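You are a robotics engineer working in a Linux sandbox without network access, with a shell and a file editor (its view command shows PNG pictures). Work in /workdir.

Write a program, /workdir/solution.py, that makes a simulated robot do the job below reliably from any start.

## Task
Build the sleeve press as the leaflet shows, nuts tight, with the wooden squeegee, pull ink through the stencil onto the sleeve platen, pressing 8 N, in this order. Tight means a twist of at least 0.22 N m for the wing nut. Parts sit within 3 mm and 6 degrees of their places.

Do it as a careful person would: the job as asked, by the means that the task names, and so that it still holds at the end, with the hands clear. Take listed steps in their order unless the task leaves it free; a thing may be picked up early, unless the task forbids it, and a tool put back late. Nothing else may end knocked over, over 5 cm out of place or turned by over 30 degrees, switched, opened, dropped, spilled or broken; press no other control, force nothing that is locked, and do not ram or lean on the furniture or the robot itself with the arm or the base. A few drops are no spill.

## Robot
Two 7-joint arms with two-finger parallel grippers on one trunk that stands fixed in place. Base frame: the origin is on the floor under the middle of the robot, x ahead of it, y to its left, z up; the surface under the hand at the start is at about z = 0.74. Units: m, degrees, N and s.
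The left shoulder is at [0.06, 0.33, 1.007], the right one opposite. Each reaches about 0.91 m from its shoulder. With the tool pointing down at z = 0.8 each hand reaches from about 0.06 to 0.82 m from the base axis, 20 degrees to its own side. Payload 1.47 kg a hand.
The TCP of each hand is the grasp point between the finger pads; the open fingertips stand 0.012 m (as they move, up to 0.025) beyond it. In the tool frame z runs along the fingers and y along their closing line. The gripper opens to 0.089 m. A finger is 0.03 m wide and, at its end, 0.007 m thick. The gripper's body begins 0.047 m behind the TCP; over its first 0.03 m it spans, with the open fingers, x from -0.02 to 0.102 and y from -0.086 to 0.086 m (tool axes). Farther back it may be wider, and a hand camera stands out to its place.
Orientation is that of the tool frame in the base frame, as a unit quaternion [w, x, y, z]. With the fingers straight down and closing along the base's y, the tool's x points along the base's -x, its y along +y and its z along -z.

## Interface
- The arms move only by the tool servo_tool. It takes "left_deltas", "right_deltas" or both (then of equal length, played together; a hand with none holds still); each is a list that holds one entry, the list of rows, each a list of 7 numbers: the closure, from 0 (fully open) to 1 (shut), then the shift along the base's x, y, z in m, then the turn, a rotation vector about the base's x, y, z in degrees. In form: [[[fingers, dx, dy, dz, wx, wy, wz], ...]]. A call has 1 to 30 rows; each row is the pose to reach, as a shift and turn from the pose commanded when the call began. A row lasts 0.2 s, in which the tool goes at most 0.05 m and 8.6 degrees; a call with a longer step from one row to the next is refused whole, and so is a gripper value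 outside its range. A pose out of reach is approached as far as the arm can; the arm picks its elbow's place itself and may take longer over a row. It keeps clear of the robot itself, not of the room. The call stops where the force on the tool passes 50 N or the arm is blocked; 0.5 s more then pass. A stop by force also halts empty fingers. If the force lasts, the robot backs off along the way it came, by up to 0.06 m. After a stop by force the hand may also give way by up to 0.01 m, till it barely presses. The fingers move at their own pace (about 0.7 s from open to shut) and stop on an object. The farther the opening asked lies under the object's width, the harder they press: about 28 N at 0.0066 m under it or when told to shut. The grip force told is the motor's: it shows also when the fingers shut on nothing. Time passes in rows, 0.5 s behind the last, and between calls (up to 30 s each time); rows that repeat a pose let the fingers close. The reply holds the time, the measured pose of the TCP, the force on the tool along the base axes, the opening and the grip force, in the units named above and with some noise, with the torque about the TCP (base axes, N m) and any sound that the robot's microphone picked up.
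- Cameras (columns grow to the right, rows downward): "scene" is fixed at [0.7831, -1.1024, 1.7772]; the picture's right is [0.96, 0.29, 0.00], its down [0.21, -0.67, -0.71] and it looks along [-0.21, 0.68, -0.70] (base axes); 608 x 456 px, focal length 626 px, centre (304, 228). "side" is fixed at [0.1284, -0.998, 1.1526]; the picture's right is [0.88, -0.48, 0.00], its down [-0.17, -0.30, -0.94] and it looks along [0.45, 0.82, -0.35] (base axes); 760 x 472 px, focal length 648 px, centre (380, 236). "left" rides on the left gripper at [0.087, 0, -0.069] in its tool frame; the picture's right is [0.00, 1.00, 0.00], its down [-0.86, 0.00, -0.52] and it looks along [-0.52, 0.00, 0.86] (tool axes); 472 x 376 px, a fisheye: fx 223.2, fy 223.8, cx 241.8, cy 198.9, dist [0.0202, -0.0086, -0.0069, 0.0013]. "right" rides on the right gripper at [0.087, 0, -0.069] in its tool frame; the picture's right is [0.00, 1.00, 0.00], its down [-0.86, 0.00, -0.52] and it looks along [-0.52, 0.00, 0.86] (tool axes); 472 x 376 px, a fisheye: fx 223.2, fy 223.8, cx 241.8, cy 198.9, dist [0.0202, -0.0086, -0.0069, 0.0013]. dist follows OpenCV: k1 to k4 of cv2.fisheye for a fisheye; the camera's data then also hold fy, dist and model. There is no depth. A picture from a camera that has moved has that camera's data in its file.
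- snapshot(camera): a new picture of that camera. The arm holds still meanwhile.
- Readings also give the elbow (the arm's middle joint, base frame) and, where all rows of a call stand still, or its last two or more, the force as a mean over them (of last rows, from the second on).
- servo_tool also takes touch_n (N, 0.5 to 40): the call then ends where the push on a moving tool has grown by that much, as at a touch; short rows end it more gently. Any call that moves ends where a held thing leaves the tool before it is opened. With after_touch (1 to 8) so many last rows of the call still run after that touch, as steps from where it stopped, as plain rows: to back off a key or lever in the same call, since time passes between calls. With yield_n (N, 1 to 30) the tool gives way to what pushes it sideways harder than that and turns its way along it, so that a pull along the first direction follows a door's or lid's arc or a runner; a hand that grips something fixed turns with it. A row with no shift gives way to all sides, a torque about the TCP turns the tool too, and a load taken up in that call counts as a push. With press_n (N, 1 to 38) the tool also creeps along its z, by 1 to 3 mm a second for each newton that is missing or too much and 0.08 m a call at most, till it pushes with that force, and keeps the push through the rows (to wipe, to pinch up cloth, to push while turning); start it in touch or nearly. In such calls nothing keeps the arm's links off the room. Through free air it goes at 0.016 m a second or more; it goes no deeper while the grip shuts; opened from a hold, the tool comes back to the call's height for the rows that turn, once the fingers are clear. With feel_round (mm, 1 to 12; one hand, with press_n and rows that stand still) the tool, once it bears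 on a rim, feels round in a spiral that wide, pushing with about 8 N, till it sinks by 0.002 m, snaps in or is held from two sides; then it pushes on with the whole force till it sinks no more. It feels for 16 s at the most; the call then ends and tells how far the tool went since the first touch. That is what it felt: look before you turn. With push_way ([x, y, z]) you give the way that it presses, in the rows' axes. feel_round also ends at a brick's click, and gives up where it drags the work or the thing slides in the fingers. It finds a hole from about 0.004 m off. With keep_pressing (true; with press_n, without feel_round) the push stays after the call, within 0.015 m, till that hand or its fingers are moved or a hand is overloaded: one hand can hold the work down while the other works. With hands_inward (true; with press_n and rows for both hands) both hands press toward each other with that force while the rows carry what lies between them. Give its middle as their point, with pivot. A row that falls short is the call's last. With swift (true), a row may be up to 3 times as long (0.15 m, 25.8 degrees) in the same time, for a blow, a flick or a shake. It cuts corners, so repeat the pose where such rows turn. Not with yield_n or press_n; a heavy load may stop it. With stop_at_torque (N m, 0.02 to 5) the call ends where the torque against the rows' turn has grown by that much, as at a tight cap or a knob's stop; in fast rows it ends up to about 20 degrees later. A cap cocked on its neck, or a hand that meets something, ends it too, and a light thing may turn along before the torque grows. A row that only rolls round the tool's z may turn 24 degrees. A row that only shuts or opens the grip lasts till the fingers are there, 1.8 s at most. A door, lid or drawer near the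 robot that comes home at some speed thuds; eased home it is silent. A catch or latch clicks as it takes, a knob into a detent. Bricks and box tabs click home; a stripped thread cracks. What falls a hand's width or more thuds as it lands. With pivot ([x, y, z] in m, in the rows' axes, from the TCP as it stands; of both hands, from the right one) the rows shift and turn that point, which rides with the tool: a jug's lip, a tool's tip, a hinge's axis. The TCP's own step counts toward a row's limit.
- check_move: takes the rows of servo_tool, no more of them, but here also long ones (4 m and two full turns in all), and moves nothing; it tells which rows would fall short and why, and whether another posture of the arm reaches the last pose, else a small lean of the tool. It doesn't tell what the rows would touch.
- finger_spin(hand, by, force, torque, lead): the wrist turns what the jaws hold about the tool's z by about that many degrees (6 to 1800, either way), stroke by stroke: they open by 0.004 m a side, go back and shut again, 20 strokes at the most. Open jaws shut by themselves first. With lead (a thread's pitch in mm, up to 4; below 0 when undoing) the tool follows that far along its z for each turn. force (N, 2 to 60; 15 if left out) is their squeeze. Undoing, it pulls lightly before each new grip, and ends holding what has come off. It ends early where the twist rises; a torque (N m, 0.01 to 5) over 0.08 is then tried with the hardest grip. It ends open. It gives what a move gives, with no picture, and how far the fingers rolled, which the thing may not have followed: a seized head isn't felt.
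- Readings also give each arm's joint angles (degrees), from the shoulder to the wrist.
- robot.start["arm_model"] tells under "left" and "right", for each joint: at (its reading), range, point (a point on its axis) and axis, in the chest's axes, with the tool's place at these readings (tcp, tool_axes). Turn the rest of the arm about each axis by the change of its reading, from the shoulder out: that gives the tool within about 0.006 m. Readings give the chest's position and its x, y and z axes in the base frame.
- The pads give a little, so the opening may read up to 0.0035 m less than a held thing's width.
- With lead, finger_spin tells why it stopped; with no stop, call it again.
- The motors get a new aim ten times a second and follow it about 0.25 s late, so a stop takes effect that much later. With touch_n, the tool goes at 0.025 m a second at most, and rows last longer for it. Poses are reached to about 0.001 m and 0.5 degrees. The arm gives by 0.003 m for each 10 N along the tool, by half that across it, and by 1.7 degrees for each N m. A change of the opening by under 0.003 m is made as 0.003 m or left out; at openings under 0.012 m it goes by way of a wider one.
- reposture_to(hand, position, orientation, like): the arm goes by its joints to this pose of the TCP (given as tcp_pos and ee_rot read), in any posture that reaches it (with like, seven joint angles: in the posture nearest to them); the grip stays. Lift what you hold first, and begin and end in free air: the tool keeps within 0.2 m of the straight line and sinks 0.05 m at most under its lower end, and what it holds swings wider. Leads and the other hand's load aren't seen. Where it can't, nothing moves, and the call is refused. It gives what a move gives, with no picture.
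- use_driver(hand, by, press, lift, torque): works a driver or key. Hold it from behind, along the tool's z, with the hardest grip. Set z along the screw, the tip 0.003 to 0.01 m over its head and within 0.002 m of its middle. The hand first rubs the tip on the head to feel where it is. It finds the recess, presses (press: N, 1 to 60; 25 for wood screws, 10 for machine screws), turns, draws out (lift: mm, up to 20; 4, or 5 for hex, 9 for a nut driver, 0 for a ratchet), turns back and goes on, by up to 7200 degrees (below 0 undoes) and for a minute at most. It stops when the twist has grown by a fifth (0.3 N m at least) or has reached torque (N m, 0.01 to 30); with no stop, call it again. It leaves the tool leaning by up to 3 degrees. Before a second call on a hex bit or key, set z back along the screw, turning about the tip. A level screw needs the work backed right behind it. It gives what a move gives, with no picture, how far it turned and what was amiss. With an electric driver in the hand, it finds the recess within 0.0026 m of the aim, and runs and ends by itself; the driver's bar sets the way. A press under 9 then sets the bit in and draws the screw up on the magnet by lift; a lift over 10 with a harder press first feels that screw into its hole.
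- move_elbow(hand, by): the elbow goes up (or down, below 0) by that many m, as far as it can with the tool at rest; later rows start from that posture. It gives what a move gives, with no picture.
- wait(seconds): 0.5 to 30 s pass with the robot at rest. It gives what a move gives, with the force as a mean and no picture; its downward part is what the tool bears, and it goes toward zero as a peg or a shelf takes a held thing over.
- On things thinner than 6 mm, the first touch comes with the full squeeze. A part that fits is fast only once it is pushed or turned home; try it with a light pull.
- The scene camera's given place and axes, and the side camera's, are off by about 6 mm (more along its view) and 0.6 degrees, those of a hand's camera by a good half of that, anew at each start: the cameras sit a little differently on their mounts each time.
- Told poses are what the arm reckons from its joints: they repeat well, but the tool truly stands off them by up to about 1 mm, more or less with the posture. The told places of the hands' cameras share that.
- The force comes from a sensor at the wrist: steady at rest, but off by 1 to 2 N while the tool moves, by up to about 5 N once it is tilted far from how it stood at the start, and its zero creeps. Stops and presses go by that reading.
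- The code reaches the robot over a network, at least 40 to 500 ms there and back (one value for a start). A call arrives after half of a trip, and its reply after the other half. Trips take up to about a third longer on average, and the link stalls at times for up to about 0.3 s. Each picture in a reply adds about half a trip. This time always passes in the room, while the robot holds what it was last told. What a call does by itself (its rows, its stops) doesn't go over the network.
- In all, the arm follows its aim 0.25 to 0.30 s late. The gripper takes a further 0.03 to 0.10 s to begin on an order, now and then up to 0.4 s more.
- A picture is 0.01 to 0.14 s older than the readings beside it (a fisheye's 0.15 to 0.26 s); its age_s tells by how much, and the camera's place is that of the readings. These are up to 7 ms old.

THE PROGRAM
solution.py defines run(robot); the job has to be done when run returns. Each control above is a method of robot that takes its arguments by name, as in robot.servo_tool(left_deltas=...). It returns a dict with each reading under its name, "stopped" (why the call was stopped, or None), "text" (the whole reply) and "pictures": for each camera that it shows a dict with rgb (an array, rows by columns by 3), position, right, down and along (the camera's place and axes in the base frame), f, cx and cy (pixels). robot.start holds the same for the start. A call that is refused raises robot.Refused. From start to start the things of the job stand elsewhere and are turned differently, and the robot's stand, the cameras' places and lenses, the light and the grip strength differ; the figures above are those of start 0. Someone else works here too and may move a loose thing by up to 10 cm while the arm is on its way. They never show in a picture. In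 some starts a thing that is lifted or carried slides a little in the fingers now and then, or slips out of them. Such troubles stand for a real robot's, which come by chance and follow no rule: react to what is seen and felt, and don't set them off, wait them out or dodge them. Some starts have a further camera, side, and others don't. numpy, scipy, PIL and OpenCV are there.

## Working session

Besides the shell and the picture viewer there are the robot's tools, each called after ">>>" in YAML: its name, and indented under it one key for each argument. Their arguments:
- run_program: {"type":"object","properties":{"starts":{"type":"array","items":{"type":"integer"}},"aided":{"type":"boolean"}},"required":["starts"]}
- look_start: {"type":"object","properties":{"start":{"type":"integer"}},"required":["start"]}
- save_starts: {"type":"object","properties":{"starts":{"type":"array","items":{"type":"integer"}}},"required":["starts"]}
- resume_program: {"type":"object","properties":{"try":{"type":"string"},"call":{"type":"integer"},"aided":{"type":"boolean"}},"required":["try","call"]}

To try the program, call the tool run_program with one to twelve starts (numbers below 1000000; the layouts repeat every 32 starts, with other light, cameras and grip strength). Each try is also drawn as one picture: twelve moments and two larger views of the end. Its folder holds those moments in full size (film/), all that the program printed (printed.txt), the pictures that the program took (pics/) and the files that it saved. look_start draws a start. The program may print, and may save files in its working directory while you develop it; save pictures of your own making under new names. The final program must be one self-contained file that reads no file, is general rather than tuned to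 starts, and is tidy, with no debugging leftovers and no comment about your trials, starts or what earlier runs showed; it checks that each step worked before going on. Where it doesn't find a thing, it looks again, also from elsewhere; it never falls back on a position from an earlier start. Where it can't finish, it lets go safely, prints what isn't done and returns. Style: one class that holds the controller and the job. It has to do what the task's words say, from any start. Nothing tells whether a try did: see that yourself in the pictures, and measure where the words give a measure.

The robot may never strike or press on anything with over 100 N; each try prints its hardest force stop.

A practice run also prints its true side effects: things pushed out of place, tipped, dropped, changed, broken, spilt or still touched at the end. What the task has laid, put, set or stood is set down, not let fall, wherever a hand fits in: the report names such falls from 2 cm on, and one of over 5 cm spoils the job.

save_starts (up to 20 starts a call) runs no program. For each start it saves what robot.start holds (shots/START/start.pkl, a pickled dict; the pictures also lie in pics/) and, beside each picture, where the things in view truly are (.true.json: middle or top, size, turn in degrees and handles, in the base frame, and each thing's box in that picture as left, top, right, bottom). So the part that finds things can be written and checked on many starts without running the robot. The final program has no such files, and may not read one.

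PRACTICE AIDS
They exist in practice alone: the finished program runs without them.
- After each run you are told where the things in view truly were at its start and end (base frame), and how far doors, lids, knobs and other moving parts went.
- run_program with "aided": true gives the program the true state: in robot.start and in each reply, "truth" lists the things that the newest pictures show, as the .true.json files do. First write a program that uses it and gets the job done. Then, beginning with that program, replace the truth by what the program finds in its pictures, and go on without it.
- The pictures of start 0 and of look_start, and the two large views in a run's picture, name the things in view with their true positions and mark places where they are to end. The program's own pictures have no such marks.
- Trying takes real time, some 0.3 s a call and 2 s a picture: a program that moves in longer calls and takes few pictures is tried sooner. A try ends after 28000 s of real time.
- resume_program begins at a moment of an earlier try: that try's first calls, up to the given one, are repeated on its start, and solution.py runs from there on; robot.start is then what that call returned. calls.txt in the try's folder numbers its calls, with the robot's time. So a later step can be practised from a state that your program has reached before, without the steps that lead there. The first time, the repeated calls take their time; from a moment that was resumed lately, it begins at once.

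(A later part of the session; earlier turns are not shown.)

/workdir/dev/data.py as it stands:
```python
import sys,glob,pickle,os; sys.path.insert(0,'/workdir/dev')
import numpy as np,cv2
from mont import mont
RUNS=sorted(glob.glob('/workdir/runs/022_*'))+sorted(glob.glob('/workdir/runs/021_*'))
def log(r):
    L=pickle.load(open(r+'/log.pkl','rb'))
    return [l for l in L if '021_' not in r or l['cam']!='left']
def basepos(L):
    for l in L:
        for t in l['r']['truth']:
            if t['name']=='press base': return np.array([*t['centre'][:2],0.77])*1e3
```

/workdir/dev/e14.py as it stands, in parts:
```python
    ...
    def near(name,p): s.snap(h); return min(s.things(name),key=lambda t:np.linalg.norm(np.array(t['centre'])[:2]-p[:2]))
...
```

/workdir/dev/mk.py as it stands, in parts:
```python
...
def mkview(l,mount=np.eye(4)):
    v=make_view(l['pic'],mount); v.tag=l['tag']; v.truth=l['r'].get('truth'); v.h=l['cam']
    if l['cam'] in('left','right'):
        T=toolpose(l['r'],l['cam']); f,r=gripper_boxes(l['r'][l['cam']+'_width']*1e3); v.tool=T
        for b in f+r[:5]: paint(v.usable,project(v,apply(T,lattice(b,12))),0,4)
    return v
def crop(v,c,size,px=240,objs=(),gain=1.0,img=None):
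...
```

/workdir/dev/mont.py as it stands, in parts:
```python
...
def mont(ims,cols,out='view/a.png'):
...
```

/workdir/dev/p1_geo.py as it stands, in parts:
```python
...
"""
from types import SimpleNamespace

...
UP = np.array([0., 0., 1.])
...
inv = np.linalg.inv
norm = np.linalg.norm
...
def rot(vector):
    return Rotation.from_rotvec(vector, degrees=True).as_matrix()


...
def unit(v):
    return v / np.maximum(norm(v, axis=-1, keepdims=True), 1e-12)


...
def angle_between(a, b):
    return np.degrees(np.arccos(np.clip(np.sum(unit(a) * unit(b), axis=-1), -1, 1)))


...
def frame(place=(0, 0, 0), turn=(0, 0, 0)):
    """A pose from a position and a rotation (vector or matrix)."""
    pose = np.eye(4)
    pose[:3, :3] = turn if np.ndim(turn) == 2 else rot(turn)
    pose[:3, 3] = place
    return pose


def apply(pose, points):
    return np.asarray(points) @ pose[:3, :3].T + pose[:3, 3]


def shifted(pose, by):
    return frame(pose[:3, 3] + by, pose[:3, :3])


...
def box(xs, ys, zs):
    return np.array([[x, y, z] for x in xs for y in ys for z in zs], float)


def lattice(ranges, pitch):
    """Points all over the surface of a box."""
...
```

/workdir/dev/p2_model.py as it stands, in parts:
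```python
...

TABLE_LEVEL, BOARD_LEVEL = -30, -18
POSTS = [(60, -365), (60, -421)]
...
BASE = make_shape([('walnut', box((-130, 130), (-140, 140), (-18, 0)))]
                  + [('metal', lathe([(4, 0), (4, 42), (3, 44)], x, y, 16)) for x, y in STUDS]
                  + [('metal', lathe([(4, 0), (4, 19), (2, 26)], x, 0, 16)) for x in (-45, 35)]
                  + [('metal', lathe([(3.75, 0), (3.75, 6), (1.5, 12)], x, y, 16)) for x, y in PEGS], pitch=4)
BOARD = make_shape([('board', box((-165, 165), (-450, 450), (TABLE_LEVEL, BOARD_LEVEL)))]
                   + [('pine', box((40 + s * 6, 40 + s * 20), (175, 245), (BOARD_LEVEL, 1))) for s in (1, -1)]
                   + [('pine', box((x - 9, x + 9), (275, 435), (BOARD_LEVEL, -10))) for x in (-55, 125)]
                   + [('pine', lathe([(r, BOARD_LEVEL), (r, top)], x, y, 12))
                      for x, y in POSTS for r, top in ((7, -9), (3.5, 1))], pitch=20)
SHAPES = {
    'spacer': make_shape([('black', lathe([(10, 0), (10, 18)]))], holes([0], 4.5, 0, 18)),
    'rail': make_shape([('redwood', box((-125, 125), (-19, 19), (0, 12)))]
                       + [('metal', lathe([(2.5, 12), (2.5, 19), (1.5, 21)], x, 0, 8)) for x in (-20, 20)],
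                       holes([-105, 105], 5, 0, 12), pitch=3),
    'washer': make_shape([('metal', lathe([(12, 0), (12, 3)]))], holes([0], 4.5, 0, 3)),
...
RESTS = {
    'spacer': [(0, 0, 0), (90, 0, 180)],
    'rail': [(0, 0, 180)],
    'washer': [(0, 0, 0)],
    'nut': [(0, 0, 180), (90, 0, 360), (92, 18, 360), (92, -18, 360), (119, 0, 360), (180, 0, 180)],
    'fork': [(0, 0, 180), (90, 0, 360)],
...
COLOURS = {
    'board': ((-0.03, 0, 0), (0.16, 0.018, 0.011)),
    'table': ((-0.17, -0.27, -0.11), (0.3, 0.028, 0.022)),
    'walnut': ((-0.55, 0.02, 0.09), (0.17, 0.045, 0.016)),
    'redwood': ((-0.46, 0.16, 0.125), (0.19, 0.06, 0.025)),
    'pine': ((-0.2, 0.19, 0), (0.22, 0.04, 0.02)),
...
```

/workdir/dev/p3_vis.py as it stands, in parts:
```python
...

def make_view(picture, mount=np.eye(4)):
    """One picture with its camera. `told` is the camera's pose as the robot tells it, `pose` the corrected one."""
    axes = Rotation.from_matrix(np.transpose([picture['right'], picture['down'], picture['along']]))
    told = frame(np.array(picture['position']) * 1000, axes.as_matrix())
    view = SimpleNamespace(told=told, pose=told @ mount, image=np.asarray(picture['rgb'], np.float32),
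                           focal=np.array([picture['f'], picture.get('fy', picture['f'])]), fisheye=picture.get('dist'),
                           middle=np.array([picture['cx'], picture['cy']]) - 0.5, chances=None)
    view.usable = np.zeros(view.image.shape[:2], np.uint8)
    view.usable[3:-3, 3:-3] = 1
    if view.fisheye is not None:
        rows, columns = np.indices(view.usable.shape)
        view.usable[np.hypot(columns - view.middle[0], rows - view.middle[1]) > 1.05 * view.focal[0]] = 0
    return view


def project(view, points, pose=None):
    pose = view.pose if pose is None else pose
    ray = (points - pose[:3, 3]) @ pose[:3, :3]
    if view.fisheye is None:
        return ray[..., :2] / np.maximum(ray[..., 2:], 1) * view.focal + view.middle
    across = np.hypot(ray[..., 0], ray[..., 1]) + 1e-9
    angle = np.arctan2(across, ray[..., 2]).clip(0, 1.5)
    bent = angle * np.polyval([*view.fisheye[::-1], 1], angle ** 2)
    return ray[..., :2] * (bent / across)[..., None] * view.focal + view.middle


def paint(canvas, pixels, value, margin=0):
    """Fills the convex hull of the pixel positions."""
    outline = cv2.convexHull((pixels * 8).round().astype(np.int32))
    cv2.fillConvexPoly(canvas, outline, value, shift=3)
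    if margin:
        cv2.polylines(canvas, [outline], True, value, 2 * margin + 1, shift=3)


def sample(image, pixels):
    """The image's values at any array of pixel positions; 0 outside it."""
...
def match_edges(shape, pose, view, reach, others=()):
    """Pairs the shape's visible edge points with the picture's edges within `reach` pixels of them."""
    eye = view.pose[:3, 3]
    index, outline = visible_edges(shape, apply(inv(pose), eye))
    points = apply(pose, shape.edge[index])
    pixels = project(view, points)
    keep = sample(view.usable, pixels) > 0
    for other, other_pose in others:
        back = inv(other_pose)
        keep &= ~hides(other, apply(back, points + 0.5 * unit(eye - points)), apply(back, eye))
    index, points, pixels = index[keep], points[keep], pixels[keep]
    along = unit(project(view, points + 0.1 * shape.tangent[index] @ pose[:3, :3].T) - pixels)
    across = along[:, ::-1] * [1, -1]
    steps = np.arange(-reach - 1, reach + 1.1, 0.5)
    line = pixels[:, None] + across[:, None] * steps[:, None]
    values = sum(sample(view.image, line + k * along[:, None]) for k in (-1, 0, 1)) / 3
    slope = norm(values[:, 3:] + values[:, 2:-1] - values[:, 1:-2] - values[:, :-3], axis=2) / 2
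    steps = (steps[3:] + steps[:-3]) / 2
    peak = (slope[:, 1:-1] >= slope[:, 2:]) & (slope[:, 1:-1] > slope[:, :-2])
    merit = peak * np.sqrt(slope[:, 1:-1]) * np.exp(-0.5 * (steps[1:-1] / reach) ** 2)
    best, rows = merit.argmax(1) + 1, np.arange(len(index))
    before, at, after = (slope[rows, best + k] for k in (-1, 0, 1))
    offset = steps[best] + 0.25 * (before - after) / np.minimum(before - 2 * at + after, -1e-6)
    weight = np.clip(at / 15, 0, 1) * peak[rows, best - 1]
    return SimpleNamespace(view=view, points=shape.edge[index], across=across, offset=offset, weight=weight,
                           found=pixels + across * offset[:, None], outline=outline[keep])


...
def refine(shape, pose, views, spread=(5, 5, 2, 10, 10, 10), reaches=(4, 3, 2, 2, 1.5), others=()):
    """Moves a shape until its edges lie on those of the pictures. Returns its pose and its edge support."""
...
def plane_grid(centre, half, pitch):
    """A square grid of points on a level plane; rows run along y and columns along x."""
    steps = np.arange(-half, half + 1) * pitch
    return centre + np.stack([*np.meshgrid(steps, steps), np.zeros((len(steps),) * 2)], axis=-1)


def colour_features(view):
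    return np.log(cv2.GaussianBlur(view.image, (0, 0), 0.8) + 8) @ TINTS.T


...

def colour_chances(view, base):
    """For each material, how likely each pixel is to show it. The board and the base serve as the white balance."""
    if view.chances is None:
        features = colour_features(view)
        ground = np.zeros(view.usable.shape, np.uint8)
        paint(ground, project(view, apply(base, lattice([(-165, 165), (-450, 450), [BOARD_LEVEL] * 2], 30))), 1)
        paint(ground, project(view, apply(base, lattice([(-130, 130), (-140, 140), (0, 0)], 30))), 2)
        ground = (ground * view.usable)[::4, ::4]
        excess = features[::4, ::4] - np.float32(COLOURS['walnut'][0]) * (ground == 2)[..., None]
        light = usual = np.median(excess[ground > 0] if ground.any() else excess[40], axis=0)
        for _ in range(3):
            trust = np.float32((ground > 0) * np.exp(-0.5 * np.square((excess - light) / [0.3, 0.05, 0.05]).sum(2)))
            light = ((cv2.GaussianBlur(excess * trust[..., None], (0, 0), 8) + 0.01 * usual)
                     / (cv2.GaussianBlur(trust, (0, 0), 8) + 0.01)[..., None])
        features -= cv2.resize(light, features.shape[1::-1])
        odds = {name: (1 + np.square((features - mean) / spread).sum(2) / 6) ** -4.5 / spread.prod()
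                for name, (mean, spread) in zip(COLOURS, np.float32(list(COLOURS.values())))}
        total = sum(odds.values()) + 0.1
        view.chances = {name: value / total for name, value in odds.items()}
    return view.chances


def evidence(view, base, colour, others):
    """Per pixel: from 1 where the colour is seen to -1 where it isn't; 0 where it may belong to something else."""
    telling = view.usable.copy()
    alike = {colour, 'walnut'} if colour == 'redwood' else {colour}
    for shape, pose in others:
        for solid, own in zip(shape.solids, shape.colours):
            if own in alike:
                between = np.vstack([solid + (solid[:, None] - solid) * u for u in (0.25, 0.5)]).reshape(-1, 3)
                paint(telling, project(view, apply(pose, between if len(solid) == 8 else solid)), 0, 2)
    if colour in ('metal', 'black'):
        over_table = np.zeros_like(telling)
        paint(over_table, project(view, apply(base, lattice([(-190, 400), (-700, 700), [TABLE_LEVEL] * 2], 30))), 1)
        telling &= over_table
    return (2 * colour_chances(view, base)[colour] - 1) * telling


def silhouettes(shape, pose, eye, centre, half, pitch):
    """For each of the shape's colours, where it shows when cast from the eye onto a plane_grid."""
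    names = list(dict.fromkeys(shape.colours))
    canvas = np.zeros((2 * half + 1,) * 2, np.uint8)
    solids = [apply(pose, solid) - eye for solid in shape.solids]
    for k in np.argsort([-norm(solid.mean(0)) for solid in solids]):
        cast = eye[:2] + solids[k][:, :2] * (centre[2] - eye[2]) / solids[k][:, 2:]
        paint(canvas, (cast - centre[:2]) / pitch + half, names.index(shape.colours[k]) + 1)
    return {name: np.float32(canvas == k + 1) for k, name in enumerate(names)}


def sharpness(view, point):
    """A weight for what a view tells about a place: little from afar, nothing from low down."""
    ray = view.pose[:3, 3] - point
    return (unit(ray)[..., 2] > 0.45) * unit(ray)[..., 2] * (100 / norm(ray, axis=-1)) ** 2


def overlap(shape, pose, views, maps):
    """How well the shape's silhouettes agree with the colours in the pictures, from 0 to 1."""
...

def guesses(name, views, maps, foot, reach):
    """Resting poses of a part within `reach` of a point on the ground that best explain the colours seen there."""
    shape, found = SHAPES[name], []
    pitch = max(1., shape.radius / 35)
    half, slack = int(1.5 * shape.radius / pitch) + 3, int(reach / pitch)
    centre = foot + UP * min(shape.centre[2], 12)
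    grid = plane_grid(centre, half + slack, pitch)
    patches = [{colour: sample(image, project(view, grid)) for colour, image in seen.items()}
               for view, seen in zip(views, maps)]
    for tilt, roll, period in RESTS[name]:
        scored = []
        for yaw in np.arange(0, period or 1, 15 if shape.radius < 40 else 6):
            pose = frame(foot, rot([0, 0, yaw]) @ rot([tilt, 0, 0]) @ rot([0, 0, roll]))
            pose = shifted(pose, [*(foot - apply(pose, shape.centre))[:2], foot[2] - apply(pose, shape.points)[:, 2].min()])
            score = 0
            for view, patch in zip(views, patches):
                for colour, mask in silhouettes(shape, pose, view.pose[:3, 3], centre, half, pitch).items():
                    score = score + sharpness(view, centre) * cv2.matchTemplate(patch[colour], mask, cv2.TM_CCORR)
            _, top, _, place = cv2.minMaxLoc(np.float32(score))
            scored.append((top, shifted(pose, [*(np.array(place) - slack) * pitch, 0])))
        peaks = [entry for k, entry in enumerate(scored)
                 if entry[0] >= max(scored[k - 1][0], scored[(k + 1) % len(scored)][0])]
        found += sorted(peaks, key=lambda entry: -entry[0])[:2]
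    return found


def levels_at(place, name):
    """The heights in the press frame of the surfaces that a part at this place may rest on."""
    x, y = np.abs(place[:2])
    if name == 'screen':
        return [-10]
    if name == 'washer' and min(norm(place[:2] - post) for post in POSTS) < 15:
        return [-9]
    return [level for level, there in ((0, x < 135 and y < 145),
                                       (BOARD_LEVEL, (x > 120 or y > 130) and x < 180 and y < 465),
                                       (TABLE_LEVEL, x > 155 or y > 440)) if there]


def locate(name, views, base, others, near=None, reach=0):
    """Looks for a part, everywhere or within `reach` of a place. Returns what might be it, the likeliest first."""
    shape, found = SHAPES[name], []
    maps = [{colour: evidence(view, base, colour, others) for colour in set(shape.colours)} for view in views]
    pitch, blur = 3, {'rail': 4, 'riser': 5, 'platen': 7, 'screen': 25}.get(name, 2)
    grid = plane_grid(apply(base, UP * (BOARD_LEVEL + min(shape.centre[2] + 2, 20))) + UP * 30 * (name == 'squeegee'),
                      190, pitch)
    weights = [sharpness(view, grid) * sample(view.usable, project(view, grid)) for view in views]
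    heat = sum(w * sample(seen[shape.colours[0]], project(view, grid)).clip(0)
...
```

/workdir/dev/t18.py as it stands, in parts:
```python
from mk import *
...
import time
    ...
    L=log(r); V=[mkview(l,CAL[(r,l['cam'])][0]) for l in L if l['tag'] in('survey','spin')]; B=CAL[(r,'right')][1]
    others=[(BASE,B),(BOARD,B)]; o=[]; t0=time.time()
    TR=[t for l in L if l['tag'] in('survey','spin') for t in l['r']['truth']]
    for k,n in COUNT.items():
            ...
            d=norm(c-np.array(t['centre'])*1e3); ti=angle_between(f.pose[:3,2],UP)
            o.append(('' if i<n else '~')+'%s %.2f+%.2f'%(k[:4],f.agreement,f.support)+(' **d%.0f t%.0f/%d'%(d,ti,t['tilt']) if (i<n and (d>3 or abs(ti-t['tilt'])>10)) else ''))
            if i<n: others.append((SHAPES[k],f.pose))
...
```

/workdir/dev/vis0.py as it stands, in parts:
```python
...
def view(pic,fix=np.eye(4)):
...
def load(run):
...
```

View /workdir/view/a.png

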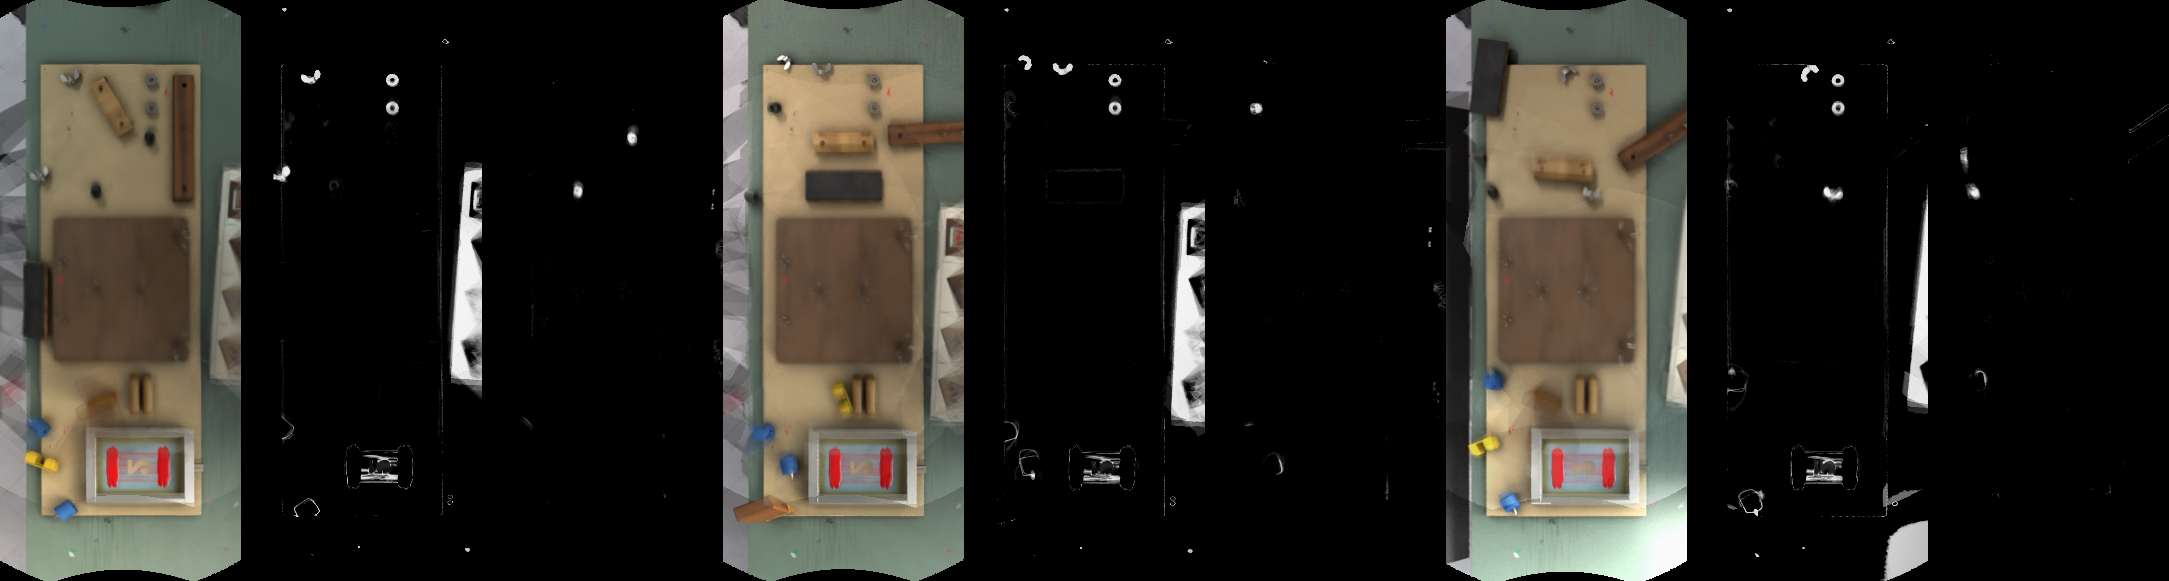

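```bash
cd /workdir/dev; cat > t20.py <<'E'
from mk import *
CAL=pickle.load(open('cal.pkl','rb'))
o=[]
for r in RUNS:
    L=log(r); V=[mkview(l,CAL[(r,l['cam'])][0]) for l in L if l['tag']=='survey']; B=CAL[(r,'right')][1]
    xs=np.arange(-260,-160); P=apply(B,np.stack([*np.meshgrid(xs,np.arange(-500,-200,10)),np.full((30,100),-30)],-1))
    p=np.median(sample(colour_chances(V[1],B)['table'],project(V[1],P)),0); o.append(int(xs[np.argmax(p>.5)]))
print(o)
E
python t20.py
python - <<'E'
s=open('p3_vis.py').read()
a=s.index('def evidence('); b=s.index('def silhouettes(')
s=s[:a]+'''def evidence(view, base, colour, others):
    """Per pixel: from 1 where the colour is seen to -1 where it isn't; 0 where it may belong to something else."""
    telling = np.ones_like(view.usable)
    if colour in ('metal', 'black'):
        telling[:] = 0
        paint(telling, project(view, apply(base, lattice([(-200, 400), (-700, 700), [TABLE_LEVEL] * 2], 30))), 1)
    if colour == 'redwood':
        paint(telling, project(view, apply(base, lattice([(-130, 130), (-140, 140), (BOARD_LEVEL, 0)], 30))), 0, 2)
    for solid, own in zip(BASE.solids + BOARD.solids, BASE.colours + BOARD.colours):
        if own == colour:
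            paint(telling, project(view, apply(base, solid)), 0, 1)
    for shape, pose in others:
        paint(telling, project(view, apply(pose, shape.edge)), 0, 1)
    return (2 * colour_chances(view, base)[colour] - 1) * telling * view.usable


'''+s[b:]
a=s.index('def locate(')
s=s[:a]+'''def hot_spots(name, views, maps, base, near, reach):
    """Places in the press frame where patches of a part's colour and size show, the clearest first."""
    shape, pitch = SHAPES[name], 3
    blur = {'rail': 4, 'riser': 5, 'platen': 7, 'screen': 25}.get(name, 2)
    grid = plane_grid(UP * (BOARD_LEVEL + {'squeegee': 50}.get(name, shape.centre[2])), 190, pitch)[:, 115:-95]
    x, y, points = grid[..., 0], grid[..., 1], apply(base, grid)
    values = [sample(seen[shape.colours[0]], project(view, points)) for view, seen in zip(views, maps)]
    weights = [sharpness(view, points) for view in views]
    heat = (sum(w * v.clip(0) for w, v in zip(weights, values))
            / (sum(w * abs(v) for w, v in zip(weights, values)) + 0.02))
    heat *= (x > -205) & ((x < 180) | (abs(y) > 340) | (name == 'rail'))
    heat = cv2.GaussianBlur(np.float32(heat), (0, 0), blur)
    heat -= cv2.GaussianBlur(heat, (0, 0), 3 * blur) * (name != 'screen')
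    if near is not None:
        heat *= norm(points[..., :2] - near[:2], axis=-1) < reach
    least = max(0.03, 0.25 * heat.max())
    while heat.max() > least:
        column, row = cv2.minMaxLoc(heat)[3]
        cv2.circle(heat, (column, row), int((5 + 1.4 * shape.radius) / pitch), 0, -1)
        yield grid[row, column]


def locate(name, views, base, others, near=None, reach=0):
    """Looks for a part, everywhere or within `reach` of a place. Returns what might be it, the likeliest first."""
    shape, found = SHAPES[name], []
    maps = [{colour: evidence(view, base, colour, others) for colour in set(shape.colours)} for view in views]
    for place in islice(hot_spots(name, views, maps, base, near, reach), 2 if shape.radius > 35 else 6):
        point = apply(base, place)
        worth = [sharpness(view, point) * sample(view.usable, project(view, point[None]))[0] for view in views]
        rank = [k for k in np.argsort(worth)[::-1][:4] if worth[k] > 0]
        chosen, seen = [views[k] for k in rank], [maps[k] for k in rank]
        options = [guess for level in levels_at(place, name) if rank
                   for guess in guesses(name, chosen, seen, apply(base, [*place[:2], level]), 8 + 0.8 * shape.radius)]
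        options.sort(key=lambda guess: -guess[0])
        for score, pose in options[:6]:
            if score > 0.6 * options[0][0]:
                pose, support = refine(shape, pose, chosen, (5, 5, 4, 10, 10, 10), (6, 4, 3, 2, 2, 1.5),
                                       [(BASE, base), *others])
                agreement = overlap(shape, pose, chosen, seen)
                found.append(SimpleNamespace(pose=pose, centre=apply(pose, shape.centre), merit=agreement + support,
                                             agreement=agreement, support=support))
    distinct = []
    for fit in sorted(found, key=lambda fit: -fit.merit):
        if all(norm(fit.centre - other.centre) > 0.9 * shape.radius for other in distinct):
            distinct.append(fit)
    return distinct
'''
open('p3_vis.py','w').write(s)
s=open('p1_geo.py').read().replace('from types','from itertools import islice\nfrom types'); open('p1_geo.py','w').write(s)
E
sed -i 's/others=\[(BASE,B),(BOARD,B)\]/others=[]/' t18.py
sed -i "s/o.append(('' if i<n else '~')+'%s %.2f+%.2f'%(k\[:4\],f.agreement,f.support)/o.append(('' if i<n else '~')+'%s %.0f+%.0f'%(k[:3],f.agreement*100,f.support*100)/" t18.py
(python t18.py 0 6 > /tmp/a.txt &  python t18.py 6 12 > /tmp/b.txt; wait); cat /tmp/a.txt /tmp/b.txt
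```

```text
[-204, -204, -204, -204, -204, -204, -204, -204, -205, -203, -204, -203, -204, -204, -204, -203]
201 8 scr 83+65, rai 87+89, pla 94+65, squ 80+63, ris 91+75, pad 88+70, pad 85+40 **d5 t89/90, for 91+59, spa 79+88, spa 75+77, was 88+52, was 87+46, ~was 49+36, nut 82+66, nut 78+64, ~nut 72+18
208 9 scr 81+54, rai 86+85 **d3 t23/0, pla 94+63, squ 84+60, ris 94+78, pad 93+87 **d4 t90/90, pad 91+75, for 88+67 **d3 t80/90, spa 81+90, spa 83+82, was 89+71, was 87+69, ~was 67+52, nut 85+68, nut 86+61
218 7 scr 77+61, ~scr 40+18, rai 88+90, pla 94+79, squ 95+70 **d6 t3/0, ris 92+72, pad 90+90, pad 91+87, for 93+74, spa 93+95 **d11 t1/0, spa 89+91 **d11 t0/0, ~spa 84+51, was 90+54, was 88+48, ~was 46+47, nut 85+63, nut 85+60, ~nut 1+22
223 7 scr 81+67, ~scr 33+17, rai 92+88, pla 96+82, squ 91+75, ris 95+83, pad 92+88, pad 90+83, for 95+69, spa 83+92, spa 74+90, was 86+80, was 84+76, ~was 49+56, nut 79+70, nut 81+60
229 8 scr 78+62, rai 92+91, pla 94+74, squ 84+50, ris 94+57, pad 94+91, pad 93+76, for 94+69, spa 83+91, spa 79+93, was 90+65, was 87+55, ~was 60+35, nut 86+75, nut 84+64
235 8 scr 79+62, ~scr 39+22, rai 90+90, pla 94+70, squ 89+68, ris 92+71, pad 95+89, pad 92+76, for 91+60, spa 88+68, spa 62+73 **d5 t4/90, was 87+66 **d3 t1/0, was 87+59, ~was 41+47, nut 88+64 **d3 t101/90, nut 83+66
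238 10 scr 82+59, ~scr 0+27, rai 89+91, pla 94+73, squ 80+52 **d4 t4/0, ris 86+64, pad 93+88, pad 89+82, for 94+63, spa 82+92, spa 75+89, was 85+58 **d3 t2/0, was 84+50 **d3 t5/0, ~was 56+55, nut 86+66, nut 69+47 **d3 t93/89, ~nut 57+39
243 9 scr 82+56, rai 85+64, ~rai 40+25, pla 94+67, squ 80+47, ris 94+63, pad 93+84, pad 92+80, for 88+54, spa 80+85, spa 79+85, was 87+56, was 87+54, ~was 65+59, nut 84+81 **d4 t135/138, nut 58+36 **d13 t27/76, ~nut 0+68
247 10 scr 82+66, ~scr 62+32, rai 80+77, ~rai 57+34, pla 95+79, squ 92+85 **d4 t1/0, ris 92+77, pad 94+90, pad 94+80, for 89+74, spa 75+89, spa 69+83, ~spa 0+72, was 85+76, was 83+71, ~was 55+42, nut 87+73 **d4 t78/78, nut 88+71 **d3 t92/90, ~nut 49+46
251 8 scr 78+63, rai 86+79, pla 96+63, squ 81+64, ris 97+70, pad 93+80, pad 93+78, for 91+86, spa 75+85, spa 77+52 **d6 t30/90, was 84+62, was 85+58, ~was 45+57, nut 79+66, nut 77+54, ~nut 33+52
280 7 scr 77+52, ~scr 0+30, rai 89+70 **d2 t22/0, pla 94+60, squ 86+62, ris 96+76, pad 92+79, pad 92+74, for 90+78, spa 89+99 **d4 t1/0, spa 87+76, was 89+77, was 87+61, ~was 64+63, nut 87+67, nut 73+53
285 7 scr 81+58, rai 80+75, pla 96+77, squ 84+63, ris 98+63, pad 94+76, pad 92+68, for 79+58 **d3 t88/90, spa 87+99, spa 82+94, was 86+70, was 85+52, ~was 60+60, nut 79+79 **d5 t84/77, nut 81+58, ~nut 0+78
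```

```bash
cd /workdir/dev
python - <<'E'
s=open('p3_vis.py').read()
a=s.index("        for score, pose in options[:6]:"); b=s.index("    distinct = []")
s=s[:a]+'''        for guess in [pose for score, pose in options[:6] if score > 0.6 * options[0][0]]:
            for spread, doubt in freedoms(name, inv(base) @ guess):
                pose, support = refine(shape, guess, chosen, spread, (6, 4, 3, 2, 2, 1.5), [(BASE, base), *others])
                agreement = overlap(shape, pose, chosen, seen)
                found.append(SimpleNamespace(pose=pose, centre=apply(pose, shape.centre), agreement=agreement,
                                             support=support, merit=agreement + support - doubt))
'''+s[b:]
s=s.replace('''def hot_spots(''','''def ground_level(points):
    """The height of the table, board or base under points of the press frame."""
    x, y = abs(points[..., 0]), abs(points[..., 1])
    return np.where((x < 130) & (y < 140), 0, np.where((x < 165) & (y < 450), BOARD_LEVEL, TABLE_LEVEL))


def freedoms(name, pose):
    """How far a fit may move a resting part, each with a doubt: on flat ground it can't tilt, over an edge it can."""
    around = apply(pose, SHAPES[name].points)[:, None] + box((-4, 4), (-4, 4), [0])
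    give = {'nut': 2, 'washer': 0.5}.get(name, 0.05)
    return [((5, 5, 0.5, give, give, 10), 0)] + [((5, 5, 4, 10, 10, 10), 0.05)] * bool(np.ptp(ground_level(around)))


def hot_spots(''')
open('p3_vis.py','w').write(s)
E
cat > t21.py <<'E'
from mk import *
CAL=pickle.load(open('cal.pkl','rb')); REF=pickle.load(open('ref.pkl','rb'))
import time
out=[]
for r in RUNS[int(sys.argv[1])::2]:
    L=log(r)
    for (rr,h,tag),(k,T,s,t) in REF.items():
        if rr!=r: continue
        m,B=CAL[(r,h)]; V=[mkview(l,m) for l in L if l['tag']==tag and l['cam']==h]; c=np.array(t['centre'])*1e3
        others=[(SHAPES[kk],TT) for (r2,h2,t2),(kk,TT,_,_) in REF.items() if r2==r and (h2,t2)!=(h,tag)]
        t0=time.time(); F=locate(k,V,B,others,c+[5,-5,0],25+SHAPES[k].radius*.5); dt=time.time()-t0
        if not F: print('**none',r[-3:],tag); continue
        f=F[0]; e=f.centre-c; ti=angle_between(f.pose[:3,2],UP); ax=angle_between(f.pose[:3,2],T[:3,2])
        out.append((r,h,tag,k,f,t))
        if norm(e)>2.8 or abs(ti-t['tilt'])>6 or f.merit<1.25 or (ax>8 and k!='spacer'): print(r[-3:],k,'%.2f+%.2f'%(f.agreement,f.support),e.round(1),'tilt %.0f/%d ax %.0f'%(ti,t['tilt'],ax),'%.1fs'%dt)
pickle.dump(out,open('/tmp/loc%s.pkl'%sys.argv[1],'wb'))
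E
time (python t21.py 0 > /tmp/a.txt &  python t21.py 1 > /tmp/b.txt; wait); cat /tmp/a.txt /tmp/b.txt
python - <<'E'
from mk import *
O=pickle.load(open('/tmp/loc0.pkl','rb'))+pickle.load(open('/tmp/loc1.pkl','rb'))
for k in SHAPES:
    a=np.array([[f.agreement,f.support,*(f.centre-np.array(t['centre'])*1e3)] for r,h,tag,kk,f,t in O if kk==k])
    print(k,len(a),np.percentile(a[:,0],[0,10,50]).round(2),np.percentile(a[:,1],[0,10,50]).round(2),a[:,2:].mean(0).round(1),a[:,2:].std(0).round(1))
E
```

```text
201 squeegee 0.76+0.50 [-0.5 -0.6 -1.6] tilt 3/0 ax 0 1.5s
201 fork 0.95+0.57 [ 0.8 -1.4  1. ] tilt 90/90 ax 13 0.9s
218 squeegee 0.77+0.60 [-0.8 -1.5  4.2] tilt 1/0 ax 1 1.5s
238 fork 0.95+0.54 [ 0.6 -1.1  0.6] tilt 90/90 ax 9 0.9s
238 nut 0.57+0.53 [1.4 0.3 0.9] tilt 87/89 ax 0 1.1s
280 squeegee 0.80+0.33 [ 4.1  4.4 -0.1] tilt 0/0 ax 1 0.8s
**none 100 ('rail spacer', 1)
208 platen 0.58+0.39 [ -2.4  -2.9 -13.1] tilt 12/20 ax 9 0.9s
208 nut 0.66+0.47 [0.2 1.4 1.1] tilt 90/90 ax 6 1.0s
208 washer 0.86+0.57 [0.1 1.8 2.2] tilt 0/0 ax 1 0.2s
235 squeegee 0.83+0.38 [-1.2  1.4 -3. ] tilt 2/0 ax 3 0.9s
235 washer 0.86+0.71 [-0.1  2.3  1.7] tilt 0/0 ax 0 0.2s
235 spacer 0.76+0.76 [-0.7  2.6  1.2] tilt 90/90 ax 1 0.3s
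243 squeegee 0.81+0.32 [-0.5  4.1  0.9] tilt 0/0 ax 1 0.8s
243 nut 0.78+0.49 [-0.9 -0.  -0.6] tilt 79/76 ax 1 1.0s
251 squeegee 0.77+0.43 [-0.4 -0.5 -0.1] tilt 0/0 ax 1 0.8s
**none 251 ('rail spacer', 2)
251 spacer 0.52+0.23 [-36.9   4.5   1.4] tilt 90/90 ax 64 0.3s
285 squeegee 0.88+0.47 [-0.8  1.  -2.9] tilt 1/0 ax 0 0.9s
113 nut 0.86+0.52 [-0.3 -0.   1.3] tilt 91/90 ax 9 0.6s
130 nut 0.60+0.60 [ 1.4 -0.5  1. ] tilt 90/90 ax 1 0.8s
spacer 30 [0.52 0.62 0.89] [0.23 0.68 0.85] [-1.2  0.3  0.8] [6.7 1.2 0.5]
rail 16 [0.74 0.77 0.79] [0.58 0.59 0.73] [-0.1  0.3  0.8] [0.7 0.9 0.4]
washer 32 [0.85 0.85 0.86] [0.55 0.56 0.63] [0.1 0.3 1.3] [0.7 0.9 0.5]
nut 32 [0.57 0.78 0.86] [0.45 0.48 0.54] [0.  0.2 0.5] [0.7 0.7 0.6]
fork 12 [0.89 0.91 0.95] [0.51 0.55 0.65] [ 0.5 -0.2  0.8] [0.5 0.7 0.4]
riser 16 [0.95 0.96 0.98] [0.49 0.61 0.69] [0.1 0.2 0.3] [0.6 0.9 0.4]
platen 16 [0.58 0.93 0.95] [0.39 0.56 0.72] [ 0.1  0.1 -0.3] [0.9 1.1 3.3]
pad 24 [0.91 0.93 0.94] [0.73 0.79 0.82] [ 0.3 -0.2  0.6] [0.7 0.6 0.4]
screen 12 [0.85 0.86 0.87] [0.57 0.58 0.6 ] [0.4 0.2 0.3] [0.6 0.5 0.3]
squeegee 12 [0.76 0.77 0.82] [0.32 0.33 0.48] [-0.2  0.8 -0.2] [1.3 1.7 1.8]
real	1m0.386s
user	1m57.447s
sys	0m0.403s
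```

```bash
cd /workdir/dev; cat > t22.py <<'E'
from mk import *
CAL=pickle.load(open('cal.pkl','rb')); REF=pickle.load(open('ref.pkl','rb'))
O=pickle.load(open('/tmp/loc0.pkl','rb'))+pickle.load(open('/tmp/loc1.pkl','rb'))
F={(r,h,tag):f for r,h,tag,k,f,t in O}
ims=[]
for want in sys.argv[1:]:
  st,name,*n=want.split(':')
  for (r,h,tag),(k,T,s,t) in REF.items():
    if r.endswith(st) and k==name and (not n or tag[1]==int(n[0])):
        m,B=CAL[(r,h)]; V=[mkview(l,m) for l in log(r) if l['tag']==tag and l['cam']==h]; c=np.array(t['centre'])*1e3
        f=F.get((r,h,tag)); S=SHAPES[k]
        for v in V: ims.append(crop(v,c,S.radius*2+40,220,[(S,f.pose)] if f else [],1.4))
        for v in V: ims.append(crop(v,c,S.radius*2+40,220,[],1,img=np.dstack([evidence(v,B,S.colours[0],[])*127+128]*3)))
mont(ims,6)
E
python t22.py 100:spacer:1 251:spacer 208:platen 280:squeegee
```

```text
(no output)
```

View /workdir/view/a.png

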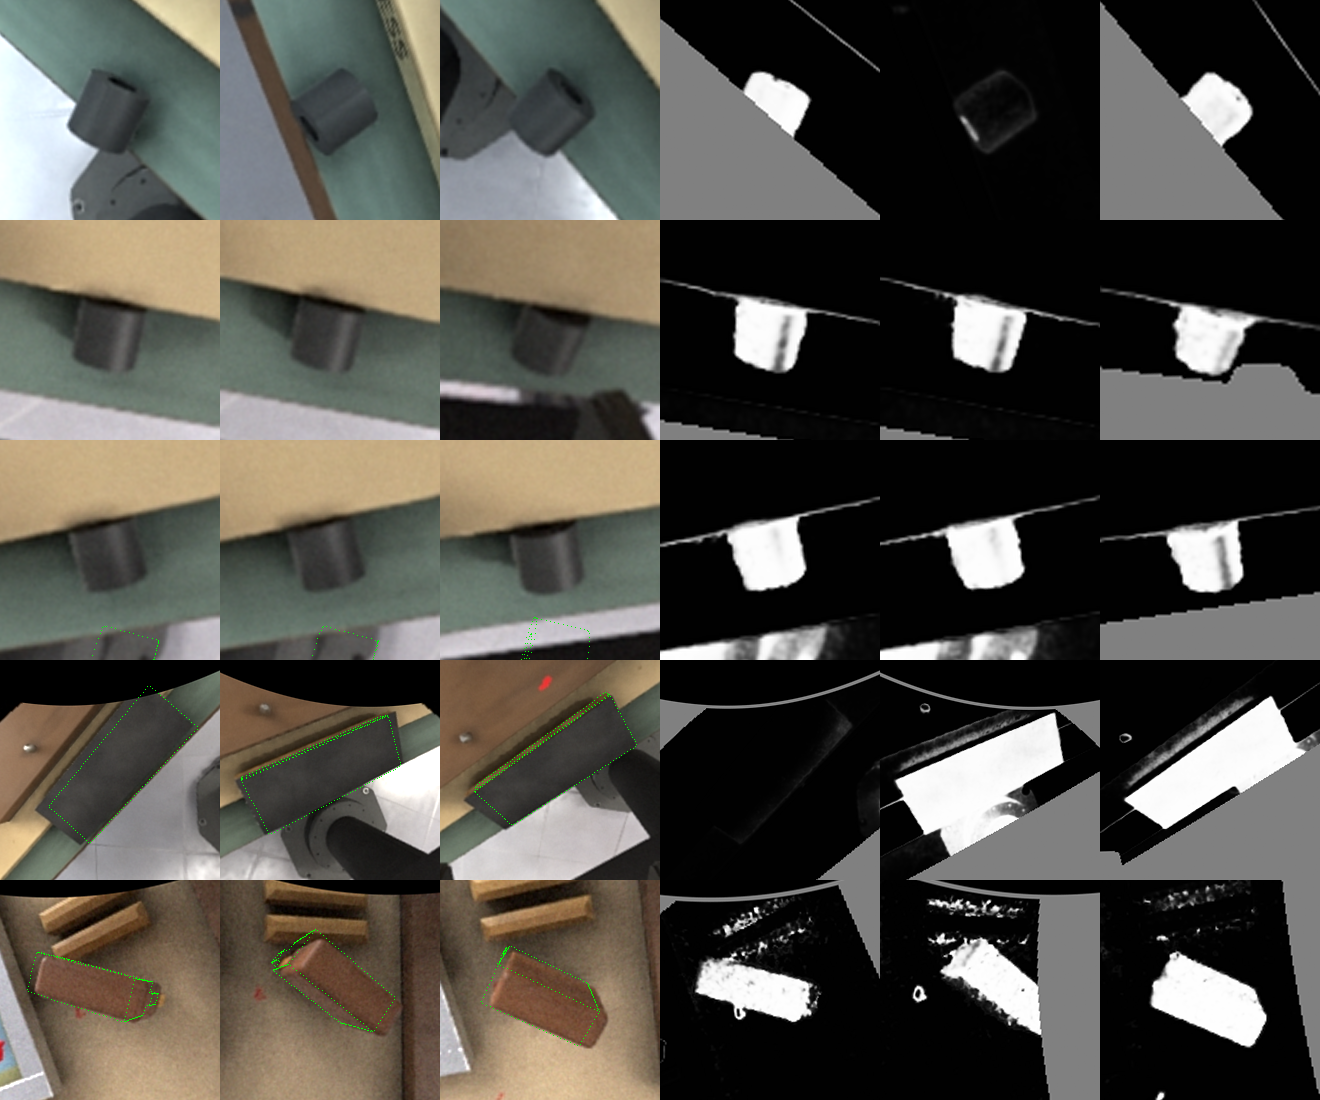

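```bash
cd /workdir/dev; python - <<'E'
s=open('p3_vis.py').read()
# rays
a=s.index('def make_view('); b=s.index('def paint(')
s=s[:a]+'''def make_view(picture, mount=np.eye(4)):
    """One picture of a hand camera. `told` is the camera's pose as the robot tells it, `pose` the corrected one."""
    axes = Rotation.from_matrix(np.transpose([picture['right'], picture['down'], picture['along']]))
    told = frame(np.array(picture['position']) * 1000, axes.as_matrix())
    view = SimpleNamespace(told=told, pose=told @ mount, image=np.asarray(picture['rgb'], np.float32),
                           focal=np.array([picture['f'], picture['fy']]), lens=[*picture['dist'][::-1], 1],
                           middle=np.array([picture['cx'], picture['cy']]) - 0.5, chances=None, creases=True)
    view.usable = np.zeros(view.image.shape[:2], np.uint8)
    view.usable[3:-3, 3:-3] = pixel_rays(view)[3:-3, 3:-3, 2] > 0.51
    return view


def project(view, points, pose=None):
    pose = view.pose if pose is None else pose
    ray = (points - pose[:3, 3]) @ pose[:3, :3]
    across = np.hypot(ray[..., 0], ray[..., 1]) + 1e-9
    angle = np.arctan2(across, ray[..., 2]).clip(0, 1.5)
    return ray[..., :2] * (angle * np.polyval(view.lens, angle ** 2) / across)[..., None] * view.focal + view.middle


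def pixel_rays(view):
    """Each pixel's direction in the camera's frame."""
    flat = (np.stack(np.indices(view.image.shape[:2])[::-1], axis=-1) - view.middle) / view.focal
    angles = np.linspace(0, 1.5, 200)
    angle = np.interp(norm(flat, axis=-1), angles * np.polyval(view.lens, angles ** 2), angles)
    return np.dstack([unit(flat) * np.sin(angle)[..., None], np.cos(angle)])


'''+s[b:]
a=s.index('def colour_chances('); b=s.index('def silhouettes(')
s=s[:a]+'''def backdrop(view, base):
    """What lies behind each pixel: 1 the table, 2 the board, 3 the base, 0 anything else."""
    camera = inv(base) @ view.pose
    rays = pixel_rays(view) @ camera[:3, :3].T
    labels = np.zeros(view.usable.shape, np.uint8)
    for label, level, near, far, wide in ((1, TABLE_LEVEL, TABLE_EDGE + 2, 330, 620), (2, BOARD_LEVEL, -165, 165, 450),
                                          (3, 0, -130, 130, 140)):
        x, y, _ = np.moveaxis(camera[:3, 3] + rays * (level - camera[2, 3]) / np.minimum(rays[..., 2:], -1e-3), -1, 0)
        labels[(x > near) & (x < far) & (abs(y) < wide)] = label
    return labels


def colour_chances(view, base):
    """For each material, how likely each pixel is to show it. Table, board and base serve as the white balance."""
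    if view.chances is None:
        features, view.backdrop = colour_features(view), backdrop(view, base)
        ground = (view.backdrop * view.usable)[::4, ::4]
        excess = features[::4, ::4] - np.float32([COLOURS[k][0] for k in ('board', 'table', 'board', 'walnut')])[ground]
        worth = np.float32([0, 0.1, 1, 0.5])[ground]
        trials = excess[ground > 0][::max(1, np.count_nonzero(ground) // 60)]

        def trust(light):
            return worth * np.exp(-0.5 * np.square((excess - light) / np.float32([0.3, 0.04, 0.03])).sum(2))

        light = usual = max(trials, key=lambda trial: trust(trial).sum(), default=np.zeros(3, np.float32))
        for _ in range(3):
            weight = trust(light)
            usual = (excess * weight[..., None]).sum((0, 1)) / (weight.sum() + 1e-6)
            light = ((cv2.GaussianBlur(excess * weight[..., None], (0, 0), 8) + 0.01 * usual)
                     / (cv2.GaussianBlur(weight, (0, 0), 8) + 0.01)[..., None])
        features -= cv2.resize(light, features.shape[1::-1])
        odds = {name: (1 + np.square((features - mean) / spread).sum(2) / 6) ** -4.5 / spread.prod()
                for name, (mean, spread) in zip(COLOURS, np.float32(list(COLOURS.values())))}
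        total = sum(odds.values()) + 0.1
        view.chances = {name: value / total for name, value in odds.items()}
    return view.chances


def evidence(view, base, colour, others):
    """Per pixel: from 1 where the colour is seen to -1 where it isn't; 0 where it may belong to something else."""
    values = 2 * colour_chances(view, base)[colour] - 1
    telling = view.usable.copy()
    if colour in ('metal', 'black'):
        telling[(view.backdrop == 0) & (values > -0.5)] = 0
    if colour == 'redwood':
        paint(telling, project(view, apply(base, lattice([(-130, 130), (-140, 140), (BOARD_LEVEL, 0)], 30))), 0, 2)
    for solid, own in zip(BASE.solids + BOARD.solids, BASE.colours + BOARD.colours):
        if own == colour:
            paint(telling, project(view, apply(base, solid)), 0, 1)
    for shape, pose in others:
        paint(telling, project(view, apply(pose, shape.edge)), 0, 1)
    return values * telling


def colour_view(view, seen):
    """A stand-in for a view that shows only the outlines of a part's colours."""
    image = np.dstack(list(seen.values())) * 20
    usable = cv2.erode(np.uint8(image[..., 0] != 0), np.ones((5, 5)))
    return SimpleNamespace(**{**vars(view), 'image': image, 'usable': usable, 'creases': False})


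'''+s[b:]
s=s.replace("    keep = sample(view.usable, pixels) > 0\n","    keep = (sample(view.usable, pixels) > 0) & (outline | view.creases)\n")
a=s.index('def guesses('); b=s.index('def levels_at(')
s=s[:a]+'''def resting(shape, foot, tilt, roll, yaw):
    """The pose in which a shape rests on level ground with its middle over `foot`."""
    turn = rot([0, 0, yaw]) @ rot([tilt, 0, 0]) @ rot([0, 0, roll])
    return frame(foot - [*(turn @ shape.centre)[:2], np.min(shape.points @ turn[2])], turn)


def guesses(name, views, maps, foot, reach):
    """Resting poses of a part within `reach` of a point on the ground that best explain the colours seen there."""
    shape, found = SHAPES[name], []
    pitch = max(1., shape.radius / 35)
    half, slack = int(1.5 * shape.radius / pitch) + 3, int(reach / pitch)
    for tilt, roll, period in RESTS[name]:
        centre = np.append(foot[:2], apply(resting(shape, foot, tilt, roll, 0), shape.solids[0])[:, 2].mean())
        grid = plane_grid(centre, half + slack, pitch)
        patches = [{colour: sample(image, project(view, grid)) for colour, image in seen.items()}
                   for view, seen in zip(views, maps)]
        scored = []
        for yaw in np.arange(0, period or 1, 15 if shape.radius < 40 else 6):
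            pose, score = resting(shape, foot, tilt, roll, yaw), 0
            for view, patch in zip(views, patches):
                for colour, mask in silhouettes(shape, pose, view.pose[:3, 3], centre, half, pitch).items():
                    score = score + sharpness(view, centre) * cv2.matchTemplate(patch[colour], mask, cv2.TM_CCORR)
            _, top, _, place = cv2.minMaxLoc(np.float32(score))
            scored.append((top, shifted(pose, [*(np.array(place) - slack) * pitch, 0])))
        peaks = [entry for k, entry in enumerate(scored)
                 if entry[0] >= max(scored[k - 1][0], scored[(k + 1) % len(scored)][0])]
        found += sorted(peaks, key=lambda entry: -entry[0])[:2]
    return found


'''+s[b:]
s=s.replace('''                pose, support = refine(shape, guess, chosen, spread, (6, 4, 3, 2, 2, 1.5), [(BASE, base), *others])
''','''                pose, _ = refine(shape, guess, outlines, spread, (12, 10, 7, 5) if shape.radius > 35 else (6, 4))
                pose, support = refine(shape, pose, chosen, spread, (3, 2, 2, 1.5), [(BASE, base), *others])
''').replace('''        options = [guess''','''        outlines = [colour_view(views[k], maps[k]) for k in rank]
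        options = [guess''').replace("(x > -205)","(x > TABLE_EDGE - 5)")
s=s.replace("for colour in set(shape.colours)}","for colour in dict.fromkeys(shape.colours)}")
open('p3_vis.py','w').write(s)
s=open('p2_model.py').read().replace("TABLE_LEVEL, BOARD_LEVEL = -30, -18","TABLE_LEVEL, BOARD_LEVEL, TABLE_EDGE = -30, -18, -204"); open('p2_model.py','w').write(s)
E
cat > t21s.py <<'E'
from mk import *
O=pickle.load(open('/tmp/loc0.pkl','rb'))+pickle.load(open('/tmp/loc1.pkl','rb'))
for k in SHAPES:
    a=np.array([[f.agreement,f.support,*(f.centre-np.array(t['centre'])*1e3)] for r,h,tag,kk,f,t in O if kk==k])
    print(k,len(a),np.percentile(a[:,0],[0,10,50]).round(2),np.percentile(a[:,1],[0,10,50]).round(2),a[:,2:].mean(0).round(1),a[:,2:].std(0).round(1))
E
time (python t21.py 0 > /tmp/a.txt &  python t21.py 1 > /tmp/b.txt; wait); cat /tmp/a.txt /tmp/b.txt; python t21s.py
```

```text
201 squeegee 0.76+0.45 [-0.3 -1.3 -0.9] tilt 0/0 ax 3 1.6s
201 fork 0.96+0.57 [ 0.8 -1.4  1.3] tilt 90/90 ax 13 0.9s
238 fork 0.95+0.55 [ 0.6 -1.   1. ] tilt 90/90 ax 9 0.9s
208 washer 0.88+0.57 [0.1 1.8 2.3] tilt 0/0 ax 1 0.3s
208 washer 0.87+0.57 [0.2 1.7 2.7] tilt 0/0 ax 1 0.3s
235 washer 0.87+0.73 [-0.1  2.3  2. ] tilt 0/0 ax 0 0.3s
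235 spacer 0.83+0.76 [-0.7  2.6  1.1] tilt 90/90 ax 1 0.4s
235 washer 0.87+0.68 [0.1 2.4 1.7] tilt 0/0 ax 1 0.3s
243 rail 0.85+0.62 [-3.3 -1.8 -4.9] tilt 11/4 ax 9 0.5s
**none 251 ('rail spacer', 2)
**none 251 ('rail spacer', 4)
285 squeegee 0.89+0.50 [-0.1  1.3 -4.3] tilt 1/0 ax 1 1.0s
spacer 30 [0.82 0.84 0.9 ] [0.64 0.68 0.85] [0.1 0.2 0.9] [0.7 0.9 0.5]
rail 16 [0.75 0.77 0.8 ] [0.58 0.6  0.73] [-0.3  0.3  0.2] [1.  0.9 1.4]
washer 32 [0.86 0.86 0.87] [0.57 0.58 0.65] [0.1 0.3 1.7] [0.7 0.9 0.5]
nut 32 [0.79 0.84 0.88] [0.46 0.49 0.54] [0.1 0.2 1. ] [0.7 0.7 0.6]
fork 12 [0.9  0.92 0.95] [0.52 0.55 0.65] [ 0.5 -0.2  1.1] [0.5 0.7 0.4]
riser 16 [0.95 0.96 0.98] [0.49 0.6  0.68] [0.1 0.2 0.7] [0.6 0.9 0.5]
platen 16 [0.94 0.95 0.95] [0.56 0.6  0.72] [0.4 0.2 0.6] [0.6 0.8 0.4]
pad 24 [0.91 0.93 0.94] [0.73 0.79 0.83] [ 0.3 -0.2  0.8] [0.7 0.6 0.4]
screen 12 [0.85 0.87 0.88] [0.52 0.58 0.61] [0.5 0.2 0.8] [0.7 0.6 0.5]
squeegee 12 [0.76 0.79 0.86] [0.45 0.46 0.52] [-0.2 -0.2 -1.3] [0.6 0.8 1.2]
real	1m10.191s
user	2m17.050s
sys	0m0.867s
```

```bash
cd /workdir/dev; cat > t23.py <<'E'
from mk import *
CAL=pickle.load(open('cal.pkl','rb')); REF=pickle.load(open('ref.pkl','rb'))
for (r,h,tag),(k,T,s,t) in REF.items():
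    if r.endswith('251') and k=='spacer':
        m,B=CAL[(r,h)]; V=[mkview(l,m) for l in log(r) if l['tag']==tag and l['cam']==h]; c=np.array(t['centre'])*1e3
        print(c,[(v.pose[:3,3]-c).round() for v in V],[sharpness(v,c) for v in V])
        maps=[{'black':evidence(v,B,'black',[])} for v in V]
        print(list(hot_spots(k,V,maps,B,c,30)))
E
python t23.py; python t22.py 243:rail 285:squeegee 201:fork
```

```text
[ 246. -357.  749.] [array([ 44.,  14., 151.]), array([ 43.,  22., 152.]), array([ 89.,  83., 150.])] [np.float64(0.38404988332643963), np.float64(0.3767798433169078), np.float64(0.2088435687994256)]
[array([-174., -264.,   -9.])]
[ 246. -357.  749.] [array([ 33., -41., 153.]), array([ 33., -39., 153.]), array([ 62.,  -9., 138.])] [np.float64(0.3609795965164571), np.float64(0.36617413026635104), np.float64(0.39643199276947627)]
[array([-174., -267.,   -9.])]
```

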